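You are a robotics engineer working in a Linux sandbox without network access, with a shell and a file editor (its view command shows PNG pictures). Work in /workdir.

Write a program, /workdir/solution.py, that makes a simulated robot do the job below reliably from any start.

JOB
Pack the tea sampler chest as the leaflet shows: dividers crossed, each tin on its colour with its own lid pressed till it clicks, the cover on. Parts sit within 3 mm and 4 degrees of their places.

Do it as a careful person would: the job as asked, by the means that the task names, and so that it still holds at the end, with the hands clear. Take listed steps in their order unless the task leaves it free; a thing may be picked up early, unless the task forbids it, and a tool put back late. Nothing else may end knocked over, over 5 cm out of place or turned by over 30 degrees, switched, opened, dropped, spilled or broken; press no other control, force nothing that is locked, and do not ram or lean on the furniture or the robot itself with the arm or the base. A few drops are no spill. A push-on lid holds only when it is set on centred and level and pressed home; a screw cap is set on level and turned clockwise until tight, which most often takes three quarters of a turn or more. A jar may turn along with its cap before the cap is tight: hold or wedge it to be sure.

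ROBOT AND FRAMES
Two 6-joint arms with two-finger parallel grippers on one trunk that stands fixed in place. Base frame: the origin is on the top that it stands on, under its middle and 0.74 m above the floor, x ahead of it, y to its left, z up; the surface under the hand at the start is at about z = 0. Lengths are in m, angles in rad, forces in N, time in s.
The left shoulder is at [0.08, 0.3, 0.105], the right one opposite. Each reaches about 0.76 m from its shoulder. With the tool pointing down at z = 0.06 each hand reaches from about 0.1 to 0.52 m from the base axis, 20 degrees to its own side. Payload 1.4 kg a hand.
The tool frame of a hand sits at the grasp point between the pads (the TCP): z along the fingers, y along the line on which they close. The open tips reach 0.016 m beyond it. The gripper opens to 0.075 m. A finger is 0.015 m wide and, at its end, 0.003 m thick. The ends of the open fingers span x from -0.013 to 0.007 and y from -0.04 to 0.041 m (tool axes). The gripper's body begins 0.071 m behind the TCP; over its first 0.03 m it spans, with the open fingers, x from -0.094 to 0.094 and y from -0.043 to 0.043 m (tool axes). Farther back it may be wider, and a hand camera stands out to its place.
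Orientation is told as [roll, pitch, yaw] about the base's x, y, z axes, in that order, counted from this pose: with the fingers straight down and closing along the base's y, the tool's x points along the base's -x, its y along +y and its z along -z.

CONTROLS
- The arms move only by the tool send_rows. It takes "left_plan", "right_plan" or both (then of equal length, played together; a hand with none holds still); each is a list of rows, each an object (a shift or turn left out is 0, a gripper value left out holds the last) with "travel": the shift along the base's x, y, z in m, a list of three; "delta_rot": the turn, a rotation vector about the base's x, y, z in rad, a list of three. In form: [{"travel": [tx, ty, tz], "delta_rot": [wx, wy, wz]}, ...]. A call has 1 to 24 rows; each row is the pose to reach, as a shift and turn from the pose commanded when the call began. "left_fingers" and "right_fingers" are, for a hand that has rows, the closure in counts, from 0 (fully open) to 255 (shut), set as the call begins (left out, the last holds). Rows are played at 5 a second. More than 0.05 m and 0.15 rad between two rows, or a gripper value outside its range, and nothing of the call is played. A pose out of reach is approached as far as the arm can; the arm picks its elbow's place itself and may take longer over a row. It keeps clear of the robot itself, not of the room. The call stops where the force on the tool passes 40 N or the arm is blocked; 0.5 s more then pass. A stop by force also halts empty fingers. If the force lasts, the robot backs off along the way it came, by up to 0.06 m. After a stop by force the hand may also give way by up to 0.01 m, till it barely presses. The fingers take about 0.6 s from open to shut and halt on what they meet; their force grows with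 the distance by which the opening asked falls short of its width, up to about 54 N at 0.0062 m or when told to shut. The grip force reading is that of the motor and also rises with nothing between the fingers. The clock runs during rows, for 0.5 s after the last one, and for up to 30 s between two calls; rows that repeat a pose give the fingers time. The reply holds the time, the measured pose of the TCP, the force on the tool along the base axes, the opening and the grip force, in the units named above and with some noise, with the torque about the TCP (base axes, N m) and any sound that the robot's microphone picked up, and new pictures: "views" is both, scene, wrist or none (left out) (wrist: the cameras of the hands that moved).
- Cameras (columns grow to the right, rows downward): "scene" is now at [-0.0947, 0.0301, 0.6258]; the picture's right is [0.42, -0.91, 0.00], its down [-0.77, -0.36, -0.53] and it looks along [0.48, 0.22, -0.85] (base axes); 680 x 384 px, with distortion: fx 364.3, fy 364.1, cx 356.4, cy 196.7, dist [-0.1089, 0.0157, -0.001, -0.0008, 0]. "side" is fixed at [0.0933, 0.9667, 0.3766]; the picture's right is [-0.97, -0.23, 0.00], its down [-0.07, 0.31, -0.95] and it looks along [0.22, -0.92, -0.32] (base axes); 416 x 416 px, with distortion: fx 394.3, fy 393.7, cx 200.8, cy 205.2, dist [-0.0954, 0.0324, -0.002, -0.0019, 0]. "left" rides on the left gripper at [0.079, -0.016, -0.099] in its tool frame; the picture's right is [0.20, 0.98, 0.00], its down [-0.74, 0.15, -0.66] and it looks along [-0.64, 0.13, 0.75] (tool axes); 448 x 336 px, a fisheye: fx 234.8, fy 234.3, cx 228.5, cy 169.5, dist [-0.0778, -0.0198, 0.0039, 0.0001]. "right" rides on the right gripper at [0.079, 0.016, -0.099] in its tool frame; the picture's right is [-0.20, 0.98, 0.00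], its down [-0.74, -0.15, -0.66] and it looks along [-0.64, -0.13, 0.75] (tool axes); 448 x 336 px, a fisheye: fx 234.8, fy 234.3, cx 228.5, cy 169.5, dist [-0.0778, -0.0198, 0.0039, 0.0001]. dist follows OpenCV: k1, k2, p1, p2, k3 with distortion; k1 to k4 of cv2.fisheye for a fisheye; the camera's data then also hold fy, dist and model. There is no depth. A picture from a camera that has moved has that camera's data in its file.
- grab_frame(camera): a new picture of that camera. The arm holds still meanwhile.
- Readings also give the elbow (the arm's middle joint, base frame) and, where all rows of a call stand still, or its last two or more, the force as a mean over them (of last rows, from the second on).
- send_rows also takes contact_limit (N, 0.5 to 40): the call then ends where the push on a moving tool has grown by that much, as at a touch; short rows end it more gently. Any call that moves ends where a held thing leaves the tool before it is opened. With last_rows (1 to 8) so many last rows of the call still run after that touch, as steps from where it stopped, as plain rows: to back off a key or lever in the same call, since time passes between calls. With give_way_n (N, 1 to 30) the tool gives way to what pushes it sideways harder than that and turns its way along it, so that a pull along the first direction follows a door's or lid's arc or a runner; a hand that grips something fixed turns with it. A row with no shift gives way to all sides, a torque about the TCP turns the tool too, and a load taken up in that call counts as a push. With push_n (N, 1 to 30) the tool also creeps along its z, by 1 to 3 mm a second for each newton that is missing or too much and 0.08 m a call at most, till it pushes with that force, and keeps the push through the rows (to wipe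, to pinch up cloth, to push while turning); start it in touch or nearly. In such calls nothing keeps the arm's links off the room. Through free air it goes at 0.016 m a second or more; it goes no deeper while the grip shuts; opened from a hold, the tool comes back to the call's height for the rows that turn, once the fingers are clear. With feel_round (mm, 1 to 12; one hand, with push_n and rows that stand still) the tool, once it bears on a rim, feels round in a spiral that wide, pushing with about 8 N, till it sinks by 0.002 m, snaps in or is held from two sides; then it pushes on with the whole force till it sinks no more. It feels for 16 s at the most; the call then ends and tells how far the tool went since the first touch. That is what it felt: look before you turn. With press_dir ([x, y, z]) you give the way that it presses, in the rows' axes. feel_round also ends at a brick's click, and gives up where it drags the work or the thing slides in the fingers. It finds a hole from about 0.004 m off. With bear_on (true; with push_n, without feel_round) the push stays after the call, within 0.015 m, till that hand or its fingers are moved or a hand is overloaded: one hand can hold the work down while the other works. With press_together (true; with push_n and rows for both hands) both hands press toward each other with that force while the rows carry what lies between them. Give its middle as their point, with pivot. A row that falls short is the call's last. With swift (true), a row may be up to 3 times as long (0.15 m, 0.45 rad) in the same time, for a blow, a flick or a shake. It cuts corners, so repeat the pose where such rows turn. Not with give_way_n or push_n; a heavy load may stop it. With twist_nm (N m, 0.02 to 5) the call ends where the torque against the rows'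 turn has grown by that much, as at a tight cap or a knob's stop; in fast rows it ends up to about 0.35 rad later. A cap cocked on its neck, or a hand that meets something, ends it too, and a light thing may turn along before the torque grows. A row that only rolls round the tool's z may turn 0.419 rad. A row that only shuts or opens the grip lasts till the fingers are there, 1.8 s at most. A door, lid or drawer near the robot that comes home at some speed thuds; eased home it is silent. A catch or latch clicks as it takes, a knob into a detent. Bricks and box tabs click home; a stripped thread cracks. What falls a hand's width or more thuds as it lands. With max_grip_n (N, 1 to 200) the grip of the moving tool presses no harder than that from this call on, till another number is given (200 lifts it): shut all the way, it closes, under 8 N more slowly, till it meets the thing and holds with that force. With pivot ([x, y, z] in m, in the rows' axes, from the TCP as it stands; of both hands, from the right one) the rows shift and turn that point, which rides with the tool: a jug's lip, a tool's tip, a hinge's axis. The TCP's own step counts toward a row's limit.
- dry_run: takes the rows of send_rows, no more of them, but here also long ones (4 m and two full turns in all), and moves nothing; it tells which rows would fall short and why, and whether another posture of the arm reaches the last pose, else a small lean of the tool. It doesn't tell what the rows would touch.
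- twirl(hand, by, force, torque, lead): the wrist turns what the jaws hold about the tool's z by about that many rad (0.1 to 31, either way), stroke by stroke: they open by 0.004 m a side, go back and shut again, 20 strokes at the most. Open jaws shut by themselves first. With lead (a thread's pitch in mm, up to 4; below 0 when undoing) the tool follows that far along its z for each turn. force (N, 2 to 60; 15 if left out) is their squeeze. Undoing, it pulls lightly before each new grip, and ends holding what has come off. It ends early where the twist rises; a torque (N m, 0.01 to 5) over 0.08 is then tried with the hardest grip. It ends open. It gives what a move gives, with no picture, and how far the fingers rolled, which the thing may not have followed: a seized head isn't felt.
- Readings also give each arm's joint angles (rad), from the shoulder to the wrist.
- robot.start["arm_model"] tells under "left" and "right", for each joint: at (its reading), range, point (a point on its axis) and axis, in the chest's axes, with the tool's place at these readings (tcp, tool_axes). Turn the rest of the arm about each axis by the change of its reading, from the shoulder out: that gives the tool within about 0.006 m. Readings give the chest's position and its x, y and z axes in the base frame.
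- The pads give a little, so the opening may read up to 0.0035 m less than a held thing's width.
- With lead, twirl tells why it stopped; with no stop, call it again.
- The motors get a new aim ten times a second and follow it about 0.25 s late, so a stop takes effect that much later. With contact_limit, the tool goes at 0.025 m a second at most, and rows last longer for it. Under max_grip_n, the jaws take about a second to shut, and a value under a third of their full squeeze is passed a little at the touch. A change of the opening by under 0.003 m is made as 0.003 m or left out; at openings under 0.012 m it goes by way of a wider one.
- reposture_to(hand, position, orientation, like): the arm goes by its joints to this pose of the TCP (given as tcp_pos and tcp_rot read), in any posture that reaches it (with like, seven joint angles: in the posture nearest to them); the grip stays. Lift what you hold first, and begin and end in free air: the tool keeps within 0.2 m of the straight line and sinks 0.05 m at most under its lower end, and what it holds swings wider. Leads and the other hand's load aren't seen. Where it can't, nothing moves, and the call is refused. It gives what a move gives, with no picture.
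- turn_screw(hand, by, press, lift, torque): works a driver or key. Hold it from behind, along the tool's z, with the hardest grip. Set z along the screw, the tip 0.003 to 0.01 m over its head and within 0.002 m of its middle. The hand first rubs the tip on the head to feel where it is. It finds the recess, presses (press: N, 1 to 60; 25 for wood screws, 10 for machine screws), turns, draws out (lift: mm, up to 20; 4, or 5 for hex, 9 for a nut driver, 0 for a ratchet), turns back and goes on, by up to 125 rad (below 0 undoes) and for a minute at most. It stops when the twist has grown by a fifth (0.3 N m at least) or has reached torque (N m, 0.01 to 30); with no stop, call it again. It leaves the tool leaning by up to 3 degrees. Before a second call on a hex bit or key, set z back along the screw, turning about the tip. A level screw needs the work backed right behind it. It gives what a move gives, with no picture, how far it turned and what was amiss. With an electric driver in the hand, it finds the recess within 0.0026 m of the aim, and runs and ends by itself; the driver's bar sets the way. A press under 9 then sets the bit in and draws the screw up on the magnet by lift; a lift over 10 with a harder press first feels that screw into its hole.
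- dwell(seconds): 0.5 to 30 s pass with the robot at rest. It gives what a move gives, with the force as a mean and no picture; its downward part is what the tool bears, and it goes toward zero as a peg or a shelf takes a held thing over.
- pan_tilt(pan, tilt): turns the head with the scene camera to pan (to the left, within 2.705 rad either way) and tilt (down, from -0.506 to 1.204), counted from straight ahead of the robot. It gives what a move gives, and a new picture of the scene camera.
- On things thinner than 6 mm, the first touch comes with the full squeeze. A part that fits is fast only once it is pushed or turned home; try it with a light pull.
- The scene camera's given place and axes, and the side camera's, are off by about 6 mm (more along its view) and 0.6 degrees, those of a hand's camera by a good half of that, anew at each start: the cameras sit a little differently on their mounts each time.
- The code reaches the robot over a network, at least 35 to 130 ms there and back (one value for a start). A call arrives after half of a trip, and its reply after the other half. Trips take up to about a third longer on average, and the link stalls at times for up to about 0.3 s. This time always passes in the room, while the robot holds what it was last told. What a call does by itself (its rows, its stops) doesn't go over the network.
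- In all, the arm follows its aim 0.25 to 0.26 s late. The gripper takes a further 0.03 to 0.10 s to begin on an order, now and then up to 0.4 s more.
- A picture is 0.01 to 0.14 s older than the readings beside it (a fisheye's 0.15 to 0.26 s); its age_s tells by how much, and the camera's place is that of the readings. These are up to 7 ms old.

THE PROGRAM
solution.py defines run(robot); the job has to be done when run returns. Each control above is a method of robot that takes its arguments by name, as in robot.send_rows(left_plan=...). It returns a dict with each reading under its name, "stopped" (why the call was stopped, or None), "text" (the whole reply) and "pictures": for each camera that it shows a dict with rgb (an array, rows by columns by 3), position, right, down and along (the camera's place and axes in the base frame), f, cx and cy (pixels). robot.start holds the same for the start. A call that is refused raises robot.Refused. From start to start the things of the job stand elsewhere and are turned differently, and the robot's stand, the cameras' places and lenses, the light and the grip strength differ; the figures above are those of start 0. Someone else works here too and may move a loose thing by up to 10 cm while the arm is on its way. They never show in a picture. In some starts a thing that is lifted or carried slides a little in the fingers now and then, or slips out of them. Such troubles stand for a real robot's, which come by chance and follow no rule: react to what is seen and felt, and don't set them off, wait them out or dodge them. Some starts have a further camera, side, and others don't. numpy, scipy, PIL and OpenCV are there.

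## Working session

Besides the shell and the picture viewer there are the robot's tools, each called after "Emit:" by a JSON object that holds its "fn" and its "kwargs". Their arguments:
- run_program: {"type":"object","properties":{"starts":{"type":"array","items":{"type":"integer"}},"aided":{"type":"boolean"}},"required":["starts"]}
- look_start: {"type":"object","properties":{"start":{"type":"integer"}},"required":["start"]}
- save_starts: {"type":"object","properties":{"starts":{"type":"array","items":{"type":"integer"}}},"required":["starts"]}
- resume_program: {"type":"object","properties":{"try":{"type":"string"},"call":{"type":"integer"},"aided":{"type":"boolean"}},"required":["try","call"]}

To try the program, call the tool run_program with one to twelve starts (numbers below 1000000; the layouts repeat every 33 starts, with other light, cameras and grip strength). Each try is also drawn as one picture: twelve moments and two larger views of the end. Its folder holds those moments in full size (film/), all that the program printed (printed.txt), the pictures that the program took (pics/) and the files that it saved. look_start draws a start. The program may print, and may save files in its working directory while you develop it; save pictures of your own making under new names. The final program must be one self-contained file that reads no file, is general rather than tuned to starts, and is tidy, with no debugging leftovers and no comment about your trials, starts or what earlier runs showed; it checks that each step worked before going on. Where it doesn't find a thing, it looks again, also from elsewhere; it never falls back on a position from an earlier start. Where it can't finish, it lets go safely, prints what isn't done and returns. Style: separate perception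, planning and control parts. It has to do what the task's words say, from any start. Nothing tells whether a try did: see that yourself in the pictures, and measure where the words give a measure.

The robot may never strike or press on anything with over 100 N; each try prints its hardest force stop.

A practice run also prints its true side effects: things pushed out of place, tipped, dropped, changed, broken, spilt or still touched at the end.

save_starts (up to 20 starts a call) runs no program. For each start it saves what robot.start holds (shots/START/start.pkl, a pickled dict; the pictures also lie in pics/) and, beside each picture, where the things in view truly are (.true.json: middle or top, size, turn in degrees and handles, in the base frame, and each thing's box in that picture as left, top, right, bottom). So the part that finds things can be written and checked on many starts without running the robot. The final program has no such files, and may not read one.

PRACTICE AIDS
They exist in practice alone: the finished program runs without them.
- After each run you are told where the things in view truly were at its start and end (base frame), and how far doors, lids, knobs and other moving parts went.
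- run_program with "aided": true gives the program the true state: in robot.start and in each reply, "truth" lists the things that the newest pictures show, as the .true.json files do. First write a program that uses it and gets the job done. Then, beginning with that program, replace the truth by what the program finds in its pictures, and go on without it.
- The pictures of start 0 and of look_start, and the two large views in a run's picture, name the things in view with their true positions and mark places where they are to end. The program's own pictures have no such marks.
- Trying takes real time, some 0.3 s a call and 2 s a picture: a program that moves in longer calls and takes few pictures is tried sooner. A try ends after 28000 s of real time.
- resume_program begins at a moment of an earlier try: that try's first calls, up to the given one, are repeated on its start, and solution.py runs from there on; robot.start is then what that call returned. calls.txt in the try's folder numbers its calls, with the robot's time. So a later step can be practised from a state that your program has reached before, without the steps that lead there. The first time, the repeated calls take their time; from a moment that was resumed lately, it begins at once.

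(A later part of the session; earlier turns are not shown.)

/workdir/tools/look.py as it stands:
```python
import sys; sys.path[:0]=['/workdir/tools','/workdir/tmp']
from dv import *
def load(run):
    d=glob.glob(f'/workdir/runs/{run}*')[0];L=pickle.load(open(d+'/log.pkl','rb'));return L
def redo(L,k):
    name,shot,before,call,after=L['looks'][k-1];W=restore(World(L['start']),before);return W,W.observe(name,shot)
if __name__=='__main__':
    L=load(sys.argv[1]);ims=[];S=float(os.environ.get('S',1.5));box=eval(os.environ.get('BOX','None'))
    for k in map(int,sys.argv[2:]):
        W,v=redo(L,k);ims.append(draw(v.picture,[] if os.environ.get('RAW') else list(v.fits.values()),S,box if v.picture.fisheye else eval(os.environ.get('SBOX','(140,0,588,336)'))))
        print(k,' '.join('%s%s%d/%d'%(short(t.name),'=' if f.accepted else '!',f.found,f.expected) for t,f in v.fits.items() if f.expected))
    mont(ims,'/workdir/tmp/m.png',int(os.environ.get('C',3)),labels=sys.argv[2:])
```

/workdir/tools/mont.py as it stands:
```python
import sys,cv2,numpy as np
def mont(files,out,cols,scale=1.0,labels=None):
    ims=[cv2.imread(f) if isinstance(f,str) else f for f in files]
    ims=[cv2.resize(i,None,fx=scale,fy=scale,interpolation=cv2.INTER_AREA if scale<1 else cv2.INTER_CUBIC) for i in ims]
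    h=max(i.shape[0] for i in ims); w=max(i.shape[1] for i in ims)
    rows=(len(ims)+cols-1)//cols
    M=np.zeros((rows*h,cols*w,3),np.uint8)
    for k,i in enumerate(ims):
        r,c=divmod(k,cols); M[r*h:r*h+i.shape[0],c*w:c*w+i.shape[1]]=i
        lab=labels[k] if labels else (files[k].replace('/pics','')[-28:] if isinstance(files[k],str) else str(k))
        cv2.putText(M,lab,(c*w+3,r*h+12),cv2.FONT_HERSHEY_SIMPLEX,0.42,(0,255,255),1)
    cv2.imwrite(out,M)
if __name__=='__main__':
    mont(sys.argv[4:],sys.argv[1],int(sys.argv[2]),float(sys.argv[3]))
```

```bash
cd /workdir; cat runs/014_start1/notes.txt | head -9| cut -c1-200; grep -v ' home ' runs/014_start30/notes.txt | cut -c1-150 | sed -n '8,200p' | grep -vE 'look' | head -50;  grep ' look ' runs/014_start30/notes.txt | tail -6 | cut -c1-200;  S=1.3 python3 tools/look.py 014_start1 4 5 >/dev/null; cp tmp/m.png tmp/m2.png; S=1.3 python3 tools/look.py 014_start30 41 42 > /dev/null; python3 tools/mont.py tmp/m.png 1 1 tmp/m2.png tmp/m.png
```

```text
[0/1]       look scene 
[5/2]       look scene lea=93/93 che=556/607 cov=586/653 dd=90/120 blo=75/103 pd=84/98 bt=98/112 rt=107/121 yt=117/123 rl=88/91 gl=80/94 yl=63/68 bl=89/94
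[5/2]   survey []
[5/2] dark divider left 20 3.4 seat
[9/3]       look scene lea=93/93 che=558/607 cov=276/347 dd=97/121 blo=78/100 pd=21/35 bt=102/112 gt=100/113 rt=107/121 yt=119/123 rl=86/91 gl=81/93 yl=63/68 bl=90/95
[9/4]       look left cov=558/590 dd=40/61 blo=73/90 pd=45/52 che=192/229 rt=95/109 gt=122/129 bt=104/109 rl=81/88 gl=59/64
[12/5]       look left dd!34/60 blo=98/120 pd=50/59 cov=295/351 che=126/154 rt=55/66 gt=56/67 bt=55/55 rl=40/51 gl=26/31
[12/5] Traceback (most recent call last):
  File "solution.py", line 1623, in run
[13/5]   grip miss [ 0.9 -0.   1.4 -0.2 -0.4 -0.2]
[30/10]   aim [-0.4 -0.2 34.4] [-0.5 -0.1 33.8  0.4 -0.  -0.5]
[31/10]   lower 26 [ 0.2 -0.2 27.1  0.3 -0.3 -0.6]
[32/10]   lower -3 [ 0.2 -0.2  0.6  0.6 -0.3 -0.6]
[32/10]   down [ 0.2 -0.2  0.6  0.6 -0.3 -0.6]
[35/11]   left [0. 0. 0. 0. 0. 0.] False
[35/11] pale divider left 10 2.4 seat
[42/14]   grip miss [-0.7 -0.5 -0.7 -0.1 -0.4 -0. ]
[58/19]   aim [ 0.4 -0.7 36.4] [ 1.3  0.2 37.4 -0.1 -0.3  0.3]
[63/20]   aim [-0.  -0.1 36.1] [ 0.1 -1.6 36.  -0.4  0.1  0. ]
[71/21]   aim [-0.4  0.5 36.4] [-0.4  1.7 36.7  0.5 -0.  -0.6]
[74/22]   aim [-0.2  0.2 36.9] [-0.8 -0.2 36.2  0.1  0.  -0.4]
[75/22]   lower 26 [-0.6  0.  25.2  0.1 -0.1 -0.4]
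[76/22]   lower -3 [-1.  -0.3  1.7  0.3 -0.2 -0.6]
[76/22]   down [-1.  -0.3  1.7  0.3 -0.2 -0.6]
[79/23]   left [-0.   0.3  0.  -0.5 -0.  -0. ] False
[79/23] red tin right 20 3.0 seat
[89/26]   grip miss [ 0.2 -1.1  2.5  0.   0.1 -0.2]
[101/31]   aim [-0.3  0.4 36.8] [-0.5  1.5 37.3  0.3 -0.   0.1]
[106/32]   aim [ 0.2  1.  37.2] [-0.7 -0.  36.5  0.1  0.1  0. ]
[107/32]   lower 26 [-1.6  0.6 25.9  0.   0.3  0.2]
[108/32]   lower 4 [-1.3  1.5  4.5  0.1  0.2  0.2]
[111/32]   down [-0.4 -0.1 -0.5  0.2  0.3  0. ]
[114/33]   left [-0.2 -1.8  0.   0.   0.   0. ] False
[114/33] yellow tin right 20 2.4 seat
[121/36]   grip miss [-0.   0.1  1.5  0.1 -0.4  0. ]
[131/41]   aim [ 0.4 -0.3 36. ] [ 0.7 -0.8 35.3 -0.4 -0.2 -0.2]
[132/41]   lower 26 [-0.3 -1.2 25.8 -0.6 -0.1 -0.2]
[133/41]   lower 4 [-0.5 -0.6  4.6 -0.3 -0.3 -0.2]
[142/41]   down [ 1.6 -1.6  1.4  0.1  0.1  0. ]
[145/42]   left [ 2. -3.  0.  0.  0.  0.] False
[145/42] Traceback (most recent call last):
  File "solution.py", line 1623, in run
    try: _run(Recorder(robot))
         ~~~~^^^^^^^^^^^^^^^^^
  File "solution.py", line 1575, in run
    Packer(robot).run()
    ~~~~~~~~~~~~~~~~~^^
  File "solution.py", line 1569, in run
    self.do_step(thing, seat)
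    ~~~~~~~~~~~~^^^^^^^^^^^^^
  File "solution.py", line 1554, in do_step
    raise Setback(f"no arm can move the {thing.name}")
<run_path>.Setback: no arm can move the dark divider

[124/37]       look right che=35/41 yt=104/124 bt=108/128 gt=31/32 yl=54/55
[127/38]       look scene lea=81/87 che=344/402 cov=601/678 dd=69/91 blo=183/200 pd=26/30 yt=38/62 bt=105/121 rt=58/70 bl=71/91 gl=69/89 rl=79/90 yl=50/53
[127/39]       look right che=273/326 dd!7/43 pd!16/30 cov=252/330 yt=71/116 blo=124/167 gl=83/89 yl=67/71
[129/40]       look right che=281/308 dd!9/49 pd!18/32 cov=254/363 yt=72/115 blo=122/165 gl=80/89 yl=60/62
[131/41]       look right che=276/304 dd!10/44 pd!16/32 cov=280/396 yt=71/115 blo=107/165 gl=84/87 yl=56/57
[145/42]       look right che=294/309 dd!5/51 pd=19/32 cov=366/517 yt=83/108 rt=48/58 blo=111/161 gl=80/81 yl=75/79
```

View /workdir/tmp/m.png

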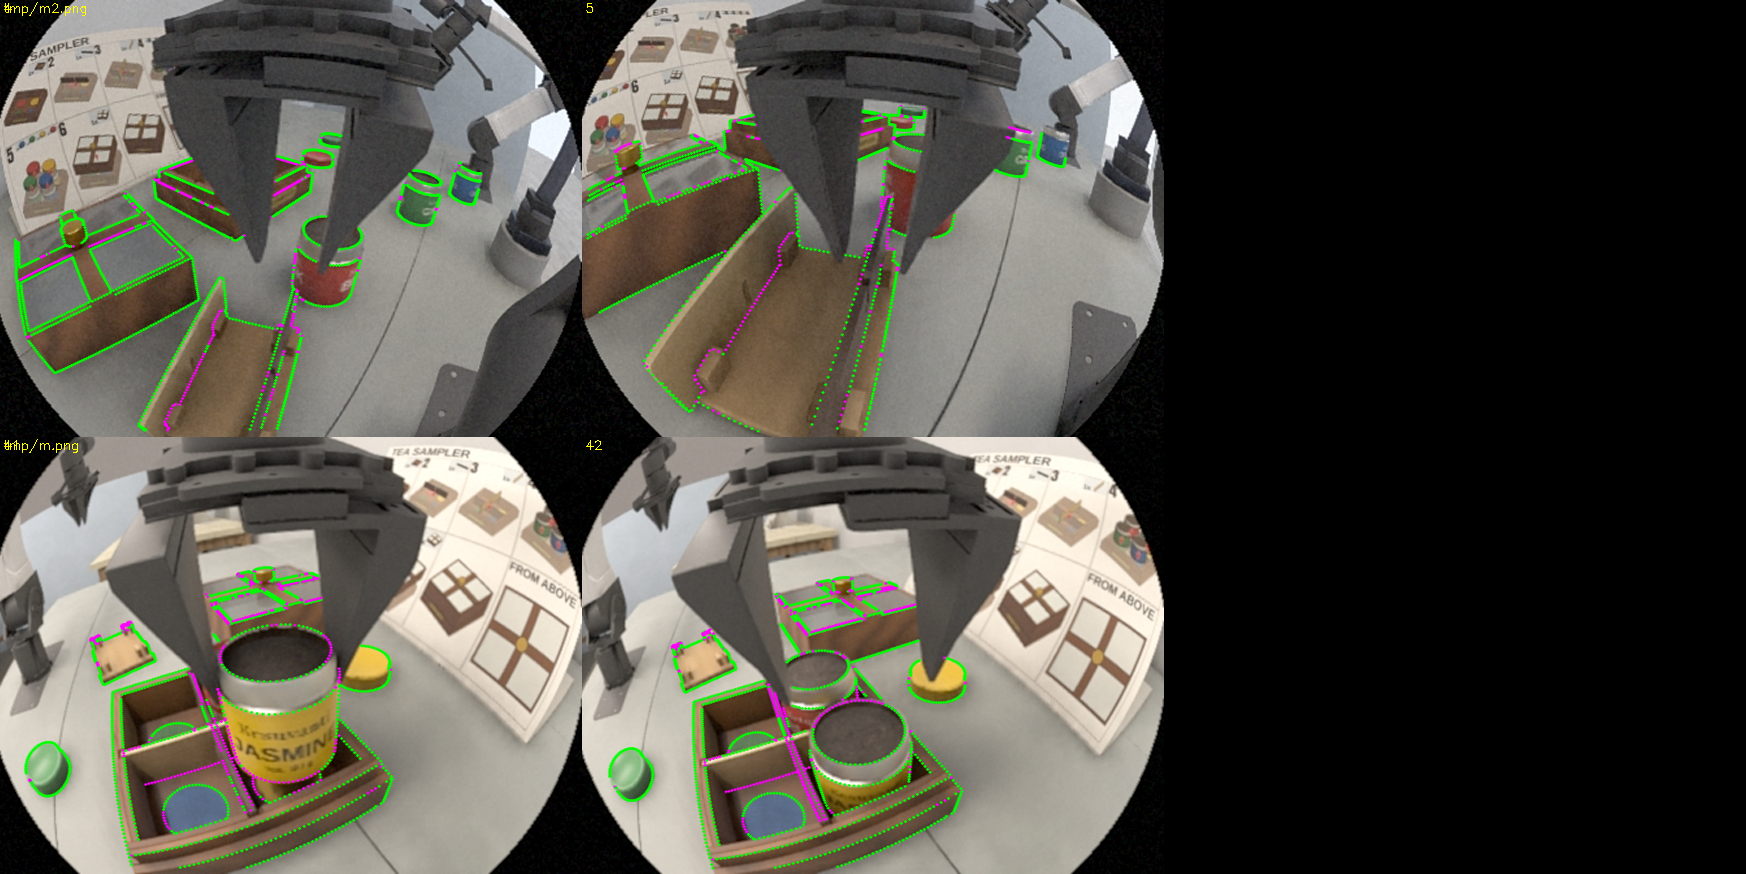

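```bash
cd /workdir && wc -l src/*.py && cat src/a_geometry.py src/b_models.py
```

```text
  237 src/a_geometry.py
  209 src/b_models.py
  369 src/c_vision.py
  196 src/d_world.py
  226 src/e_planning.py
  107 src/f_control.py
  231 src/g_task.py
 1575 total
"""Packs the tea sampler chest: dividers, tins, lids and cover, in the leaflet's order.

The file has five parts: geometry, the models of the robot and the things, perception,
planning and control.  Lengths are in metres, angles in radians, poses are 4 x 4 matrices.
"""
import itertools
from dataclasses import dataclass, field

import cv2
import numpy as np
from scipy.linalg import block_diag
from scipy.ndimage import gaussian_filter1d, maximum_filter1d, uniform_filter1d
from scipy.spatial import ConvexHull
from scipy.spatial.transform import Rotation

# ======================================================================================
# Geometry
# ======================================================================================

MM = 1e-3
DEG = np.pi / 180


def rigid(rotation=None, position=(0, 0, 0)):
    pose = np.eye(4)
    if rotation is not None:
        pose[:3, :3] = rotation
    pose[:3, 3] = position
    return pose


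def shift(x=0.0, y=0.0, z=0.0):
    return rigid(None, (x, y, z))


def turn(axis, angle):
    """A pure turn about the x (0), y (1) or z (2) axis."""
    pose = np.eye(4)
    i, j = (axis + 1) % 3, (axis + 2) % 3
    pose[i, i] = pose[j, j] = np.cos(angle)
    pose[j, i] = np.sin(angle)
    pose[i, j] = -pose[j, i]
    return pose


def upright(x, y, z=0.0, yaw=0.0):
    return shift(x, y, z) @ turn(2, yaw)


def raised(pose, height):
    return shift(z=height) @ pose


def inverse(pose):
    return rigid(pose[:3, :3].T, -pose[:3, :3].T @ pose[:3, 3])


def carry(pose, points):
    return np.asarray(points) @ pose[:3, :3].T + pose[:3, 3]


def rotvec(rotation):
    return Rotation.from_matrix(rotation[:3, :3]).as_rotvec()


def from_twist(twist):
    return rigid(Rotation.from_rotvec(twist[3:]).as_matrix(), twist[:3])


def to_twist(pose):
    return np.r_[pose[:3, 3], rotvec(pose)]


def difference(goal, pose):
    """Shift and turn, along the parent's axes, that bring pose to goal."""
    return np.r_[goal[:3, 3] - pose[:3, 3], rotvec(goal[:3, :3] @ pose[:3, :3].T)]


def displaced(pose, step):
    """The pose after a shift and a turn along the parent's axes."""
    return rigid(Rotation.from_rotvec(step[3:]).as_matrix() @ pose[:3, :3], pose[:3, 3] + step[:3])


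def yaw_of(pose):
    return np.arctan2(pose[1, 0], pose[0, 0])


def lean_of(pose):
    return np.arccos(np.clip(pose[2, 2], -1, 1))


def wrap(angle, period=2 * np.pi):
    return (angle + period / 2) % period - period / 2


def norm(vectors):
    return np.linalg.norm(vectors, axis=-1)


def unit(vectors):
    return vectors / (norm(vectors)[..., None] + 1e-12)


class Hull:
    """A convex solid, given by its corners."""

    def __init__(self, corners, material, edged=True):
        self.corners = np.array(corners, float)
        self.material, self.top, self.edged = material, material, edged
        self.planes = np.unique(ConvexHull(self.corners).equations.round(7), axis=0)
        self.samples = self._edge_samples()
        self.wire = self.samples[:, :3]

    def _edge_samples(self):
        on_face = np.abs(self.corners @ self.planes[:, :3].T + self.planes[:, 3]) < 1e-6
        rows = []
        for i, j in itertools.combinations(range(len(self.corners)), 2):
            faces = np.flatnonzero(on_face[i] & on_face[j])
            if len(faces) >= 2:
                a, b = self.corners[i], self.corners[j]
                count = max(2, int(norm(b - a) / (2.5 * MM)))
                rows += [np.r_[a + (b - a) * (k + 0.5) / count, unit(b - a), faces[:2]]
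                         for k in range(count)]
        return np.array(rows)

    def edges(self, eye):
        """Points and tangents on the edges that face the eye."""
        if not self.edged:
            return np.zeros((0, 3)), np.zeros((0, 3))
        facing = self.planes[:, :3] @ eye + self.planes[:, 3] > 0
        front = facing[self.samples[:, 6:].astype(int)].any(1)
        return self.samples[front, :3], self.samples[front, 3:6]

    def hit(self, eye, rays):
        """Distance along each ray (inf for a miss) and the surface normal there."""
        rate = rays @ self.planes[:, :3].T
        rate[np.abs(rate) < 1e-9] = 1e-9
        reach = -(self.planes[:, :3] @ eye + self.planes[:, 3]) / rate
        entering = np.where(rate < 0, reach, -np.inf)
        face = entering.argmax(1)
        near = entering[np.arange(len(rays)), face]
        far = np.where(rate > 0, reach, np.inf).min(1)
        return np.where((near < far) & (near > 0), near, np.inf), self.planes[face, :3]

    def gap(self, points):
        """Signed distance of points from the solid (a lower bound near corners)."""
        return (points @ self.planes[:, :3].T + self.planes[:, 3]).max(1)


def box(x, y, z, material, edged=True):
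    """A box from three (low, high) spans in millimetres."""
    return Hull(np.array(list(itertools.product(x, y, z))) * MM, material, edged)


class Drum:
    """An upright cylinder; the sizes are given in millimetres."""

    def __init__(self, radius, z, material, top=None, at=(0, 0), edged=True):
        self.radius, self.low, self.high = radius * MM, z[0] * MM, z[1] * MM
        self.centre = np.array(at) * MM
        self.material, self.top, self.edged = material, top or material, edged
        angles = np.linspace(0, 2 * np.pi, max(24, int(self.radius * 2800)), endpoint=False)
        self.radial = np.c_[np.cos(angles), np.sin(angles), 0 * angles]
        self.wire = np.vstack([self.radial * self.radius + [*self.centre, height] for height in (self.low, self.high)])

    def edges(self, eye):
        if not self.edged:
            return np.zeros((0, 3)), np.zeros((0, 3))
        ring = self.radial * self.radius + [*self.centre, 0]
        tangents = np.cross([0, 0, 1], self.radial)
        points, directions = [ring + [0, 0, self.high]], [tangents]
        towards = eye[:2] - self.centre
        if self.high - self.low > MM and norm(towards) > self.radius:
            front = self.radial[:, :2] @ towards > self.radius
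            points.append(ring[front] + [0, 0, self.low])
            directions.append(tangents[front])
            heights = np.arange(self.low + 1.5 * MM, self.high - MM, 2.5 * MM)
            for side in (-1, 1):
                angle = np.arctan2(towards[1], towards[0]) + side * np.arccos(self.radius / norm(towards))
                foot = self.centre + self.radius * np.array([np.cos(angle), np.sin(angle)])
                points.append(np.c_[np.tile(foot, (len(heights), 1)), heights])
                directions.append(np.tile([0.0, 0.0, 1.0], (len(heights), 1)))
        return np.vstack(points), np.vstack(directions)

    def hit(self, eye, rays):
        offset = eye[:2] - self.centre
        a = (rays[:, :2] ** 2).sum(1) + 1e-12
        b = rays[:, :2] @ offset
        disc = b * b - a * (offset @ offset - self.radius ** 2)
        root = np.sqrt(np.maximum(disc, 0))
        rise = np.where(np.abs(rays[:, 2]) < 1e-9, 1e-9, rays[:, 2])
        caps = np.sort(np.c_[(self.low - eye[2]) / rise, (self.high - eye[2]) / rise], 1)
        wall = (-b - root) / a
        near, far = np.maximum(wall, caps[:, 0]), np.minimum((-b + root) / a, caps[:, 1])
        radial = np.c_[(offset + rays[:, :2] * wall[:, None]) / self.radius, 0 * a]
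        normals = np.where((wall > caps[:, 0])[:, None], radial, np.c_[0 * a, 0 * a, -np.sign(rise)])
        return np.where((disc > 0) & (near < far) & (near > 0), near, np.inf), normals

    def gap(self, points):
        side = norm(points[:, :2] - self.centre) - self.radius
        cap = np.maximum(self.low - points[:, 2], points[:, 2] - self.high)
        return np.where((side > 0) & (cap > 0), np.hypot(side, cap), np.maximum(side, cap))


class Body:
    """Solids that move together; its pose is counted from its parent, or from the base."""

    def __init__(self, name, solids=(), pose=None, parent=None):
        self.name, self.solids, self.parent = name, list(solids), parent
        self.pose = np.eye(4) if pose is None else pose
        wire = np.vstack([solid.wire for solid in solids]) if solids else np.zeros((1, 3))
        self.middle = (wire.min(0) + wire.max(0)) / 2
        self.size = norm(wire - self.middle).max() + MM
        self.points = wire[::1 + int(self.size / 0.04)]

    def world(self):
        return self.pose if self.parent is None else self.parent.world() @ self.pose

    def rides_on(self, other):
        return self is other or (self.parent is not None and self.parent.rides_on(other))

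    def attach(self, parent):
        """Changes the parent and keeps the place."""
        world = self.world()
        self.parent = parent
        self.pose = world if parent is None else inverse(parent.world()) @ world

    def gap(self, points, pose=None):
        """Signed distance of points from the body, where it stands or at another pose."""
        local = carry(inverse(self.world() if pose is None else pose), points)
        gaps = norm(local - self.middle) - self.size
        near = gaps < 0.04
        if near.any():
            gaps[near] = np.min([solid.gap(local[near]) for solid in self.solids], axis=0)
        return gaps


# ======================================================================================
# Models: the arms, the hands and the things
# ======================================================================================

SIDES = {"left": 1, "right": -1}
TOOL_DOWN = rigid(np.diag([-1.0, 1.0, -1.0]))
OPEN_WIDTH = 0.075
REST = {"left": (1.3, -0.15, 0.1, -0.45, 0, 0), "right": (0, -0.75, 0.55, -0.35, 0, 0)}


class Kinematics:
    """One arm. Its angles are: swing, shoulder, elbow, wrist pitch, wrist roll, tool turn;
    all are zero with the upper arm upright, the forearm ahead and the tool down."""

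    UPPER, FORE, DROP = 0.264, np.array([0.245, 0.0, 0.06]), 0.074
    SHOULDER, TOOL = np.array([0.02, 0.0, 0.105]), np.array([0.044, 0.0, 0.1663])
    AXES = (2, 1, 1, 1, 0, 2)
    LOW = np.array([-2.5, -1.536, -1.1, -3.107, -1.536, -2.059])
    HIGH = np.array([2.5, 2.059, 1.483, -0.035, 1.536, 2.059])

    def __init__(self, side):
        self.base = np.array([0.06, 0.3 * SIDES[side], 0.0])
        self.links = [rigid(None, step) for step in (
            self.base, self.SHOULDER, (0, 0, self.UPPER), self.FORE, (0, 0, -self.DROP), (0, 0, 0))]
        self.flange = TOOL_DOWN @ rigid(None, self.TOOL)

    def frames(self, angles):
        """The frames after each joint, then the tool's."""
        frames, pose = [], np.eye(4)
        for link, axis, angle in zip(self.links, self.AXES, angles):
            pose = pose @ link @ turn(axis, angle)
            frames.append(pose)
        return frames + [pose @ self.flange]

    def forward(self, angles):
        return self.frames(angles)[-1]

    def jacobian(self, angles):
        """Shift and turn of the tool, along the base's axes, for each joint."""
        frames = self.frames(angles)
        axes = np.array([frame[:3, axis] for frame, axis in zip(frames, self.AXES)])
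        levers = frames[-1][:3, 3] - np.array([frame[:3, 3] for frame in frames[:-1]])
        return np.c_[np.cross(axes, levers), axes].T

    def solve(self, pose):
        """The angles for a tool pose, or None where the arm is too short."""
        wrist = pose[:3, 3] - pose[:3, :3] @ self.TOOL - self.base
        swing = np.arctan2(wrist[1], wrist[0])
        back = turn(2, -swing)[:3, :3]
        hand = back @ pose[:3, :3] @ TOOL_DOWN[:3, :3]
        pitch = np.arctan2(hand[0, 2], hand[2, 2])
        roll = -np.arcsin(np.clip(hand[1, 2], -1, 1))
        spin = np.arctan2(hand[1, 0], hand[1, 1])
        x, _, z = back @ wrist + self.DROP * np.array([np.sin(pitch), 0, np.cos(pitch)]) - self.SHOULDER
        span, fore = np.hypot(x, z), norm(self.FORE)
        if not 0.05 < span < self.UPPER + fore - 0.002:
            return None
        shoulder = np.arctan2(x, z) - np.arccos((span ** 2 + self.UPPER ** 2 - fore ** 2) / (2 * span * self.UPPER))
        forearm = np.arctan2(self.FORE[2], self.FORE[0]) - np.arctan2(
            z - self.UPPER * np.cos(shoulder), x - self.UPPER * np.sin(shoulder))
        return np.array([swing, shoulder, forearm - shoulder, pitch - forearm, roll, spin])

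    def room(self, angles):
        """How far the tightest joint is from its end."""
        if angles is None:
            return -1.0
        return min((angles - self.LOW).min(), (self.HIGH - angles).min())


# A finger in the tool's frame, in millimetres: z, back x, front x, inner y, outer y.
FINGER = np.array([[15.5, -4.0, 7.0, 0.07, 3.5],
                   [-0.4, -18.0, 5.4, 0.13, 5.2],
                   [-48.6, -64.0, 6.9, 3.7, 23.1],
                   [-71.0, -70.0, 6.9, 3.7, 23.2]])


def finger_solids(sign):
    def corners(row):
        z, back, front, inner, outer = row
        return [(x, sign * y, z) for x in (back, front) for y in (inner, outer)]
    return [Hull(np.array(corners(a) + corners(b)) * MM, "finger") for a, b in zip(FINGER, FINGER[1:])]


def palm_solids(mount):
    """The gripper's rail, its motor, and the camera on its stalk."""
    def block(x, y, z):
        return np.array(list(itertools.product(x, y, z))) * MM
    camera = carry(mount, block((-14, 14), (-14, 14), (-28, -1)))
    stalk = np.vstack([block((-10,), (-10, 10), (-135, -112)), carry(mount, block((-9, 9), (-9, 9), (-22, -6)))])
    return [box((-80, 12), (-62, 62), (-105, -66), "hidden", edged=False),
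            box((-80, -5), (-35, 35), (-185, -105), "hidden", edged=False),
            Hull(camera, "hidden", edged=False), Hull(stalk, "hidden", edged=False)]


def link_solids():
    """Rough boxes round the links that follow each joint."""
    spans = [[((-38, 52), (-40, 40), (0, 135))],
             [((-30, 30), (-34, 34), (-20, 220)), ((-36, 36), (-44, 44), (220, 300))],
             [((-30, 70), (-42, 42), (-5, 90)), ((70, 275), (-32, 32), (30, 90))],
             [((-35, 75), (-35, 35), (-105, 30))], [], []]
    return [[box(*span, "hidden", edged=False) for span in link] for link in spans]


def camera_mount(side):
    right, along = np.array([0.2035 * SIDES[side], 0.9791, 0]), np.array([-0.643, 0.1336 * SIDES[side], 0.7541])
    axes = Rotation.from_matrix(np.array([right, np.cross(along, right), along]).T).as_matrix()
    return rigid(axes, (0.0793, -0.016 * SIDES[side], -0.0993))


def mast_solids():
    return [Drum(46, (0, 65), "hidden", edged=False), Drum(32, (65, 150), "hidden", edged=False)]


COLOURS = ("red", "yellow", "green", "blue")
FLOOR, LEDGE, RIM = 8 * MM, 29.5 * MM, 42 * MM
SPOTS = {"red": (-32.75, 30.75), "yellow": (32.75, 30.75), "green": (-32.75, -30.75), "blue": (32.75, -30.75)}
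DIVIDER_LENGTH = {"dark": 134 * MM, "pale": 126 * MM}
DIVIDER_HEIGHT = 33 * MM
TIN_HEIGHT, LID_HEIGHT, LID_SEAT = 58 * MM, 15 * MM, 48 * MM


def frame_solids(inner, outer, z, material):
    """Four walls round a rectangle, from its inner and outer half sizes."""
    (a, b), (c, d) = inner, outer
    return [box((-c, c), (b, d), z, material), box((-c, c), (-d, -b), z, material),
            box((a, c), (-b, b), z, material), box((-c, -a), (-b, b), z, material)]


def chest_solids():
    return (frame_solids((64.1, 60.1), (72, 68), (8, 41.5), "wood")
            + frame_solids((72, 68), (78, 74), (0.8, 29), "wood")
            + [box((-72, 72), (-68, 68), (0.8, 8), "floor", edged=False)]
            + [Drum(21, (8, 8.3), colour, at=SPOTS[colour]) for colour in COLOURS])


def cover_solids():
    return (frame_solids((73.2, 69.2), (77.7, 73.7), (0.3, 45.9), "wood")
            + [box((-73.2, 73.2), (-69.2, 69.2), (44, 45.8), "glass", edged=False),
               box((-77, 77), (-9, 9), (45.8, 48.7), "wood"), box((-9, 9), (-73, 73), (45.8, 48.7), "wood"),
               Drum(5, (48.7, 56), "brass", edged=False), Drum(11.8, (56.2, 68.2), "brass")])


def tin_solids(colour):
    return [Drum(27.1, (0.6, 45.8), colour + " label", top="steel"), Drum(25.5, (45.8, 57.2), "steel", edged=False),
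            Drum(23.25, (57.9, 58.0), "tea")]


def lid_solids(colour):
    return [Drum(27.5, (0.0, 12.0), colour), Drum(26.0, (12.0, 15.0), colour)]


def divider_solids(shade):
    half = DIVIDER_LENGTH[shade] / MM / 2 - 0.35
    return [box((-half, half), (-1.55, 1.55), (0.5, 32.6), shade)]


def block_solids():
    lugs = [box((x - 8, x + 8), (y + side * 2, y + side * 7), (8, 20), "block")
            for x in (-42, 42) for y in (-26, 26) for side in (-1, 1)]
    return [box((-54.4, 54.4), (-35.7, 35.7), (0.2, 8), "block")] + lugs


def leaflet_solids():
    """Eight pictures on a board that leans back on a stand; it faces its own -y."""
    def plate(x, up, thickness, material, edged):
        corners = np.array(list(itertools.product(x, thickness, up))) * MM
        return Hull(carry(shift(0, -0.095) @ turn(0, -28 * DEG), corners), material, edged)
    panels = [plate((x - 36, x + 36), (up - 24, up + 24), (-0.5, 0), "print", False)
              for x in (-155, -52, 52, 155) for up in (60, 182)]
    stand = [(x, y, z) for x in (-195, 195) for y, z in ((-90, 0), (90, 0), (0, 170))]
    return panels + [plate((-210, 210), (0, 300), (0, 2), "paper", True),
                     Hull(np.array(stand) * MM, "hidden", edged=False)]


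@dataclass(frozen=True)
class Kind:
    """What the things of one kind share."""
    period: float               # the turn after which they look the same; 0 if they are round
    height: float
    grip_depth: float = 0.0     # how far below the top the pads hold them
    grip_width: float = 0.0
    entry: float = 0.0          # how far above its seat a thing begins to need exact aim
    play: float = 0.0           # how exact that aim has to be


LEAFLET, CHEST, BLOCK = Kind(2 * np.pi, 0.265), Kind(2 * np.pi, RIM), Kind(2 * np.pi, 0.02)
DIVIDER = Kind(np.pi, DIVIDER_HEIGHT, 13 * MM, 3 * MM, RIM - FLOOR, 0.5 * MM)
TIN = Kind(0.0, TIN_HEIGHT, 16 * MM, 54 * MM, RIM - FLOOR, 1.0 * MM)
LID = Kind(0.0, LID_HEIGHT, 8.5 * MM, 55 * MM, TIN_HEIGHT - LID_SEAT, 0.6 * MM)
COVER = Kind(np.pi, 69 * MM, 9 * MM, 24 * MM, RIM - LEDGE, 0.6 * MM)


class Thing(Body):
    def __init__(self, name, kind, solids, pose=None, parent=None):
        super().__init__(name, solids, pose, parent)
        self.kind, self.known, self.lost = kind, False, False


def make_things():
    """All things by name, in the order in which they are looked for."""
    things = [Thing("chest", CHEST, chest_solids()), Thing("cover", COVER, cover_solids()),
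              Thing("block", BLOCK, block_solids()), Thing("leaflet", LEAFLET, leaflet_solids())]
    things += [Thing(shade + " divider", DIVIDER, divider_solids(shade), shift(0, y, FLOOR), things[2])
               for shade, y in (("dark", -0.026), ("pale", 0.026))]
    things += [Thing(colour + " tin", TIN, tin_solids(colour)) for colour in COLOURS]
    things += [Thing(colour + " lid", LID, lid_solids(colour)) for colour in COLOURS]
    return {thing.name: thing for thing in things}
```

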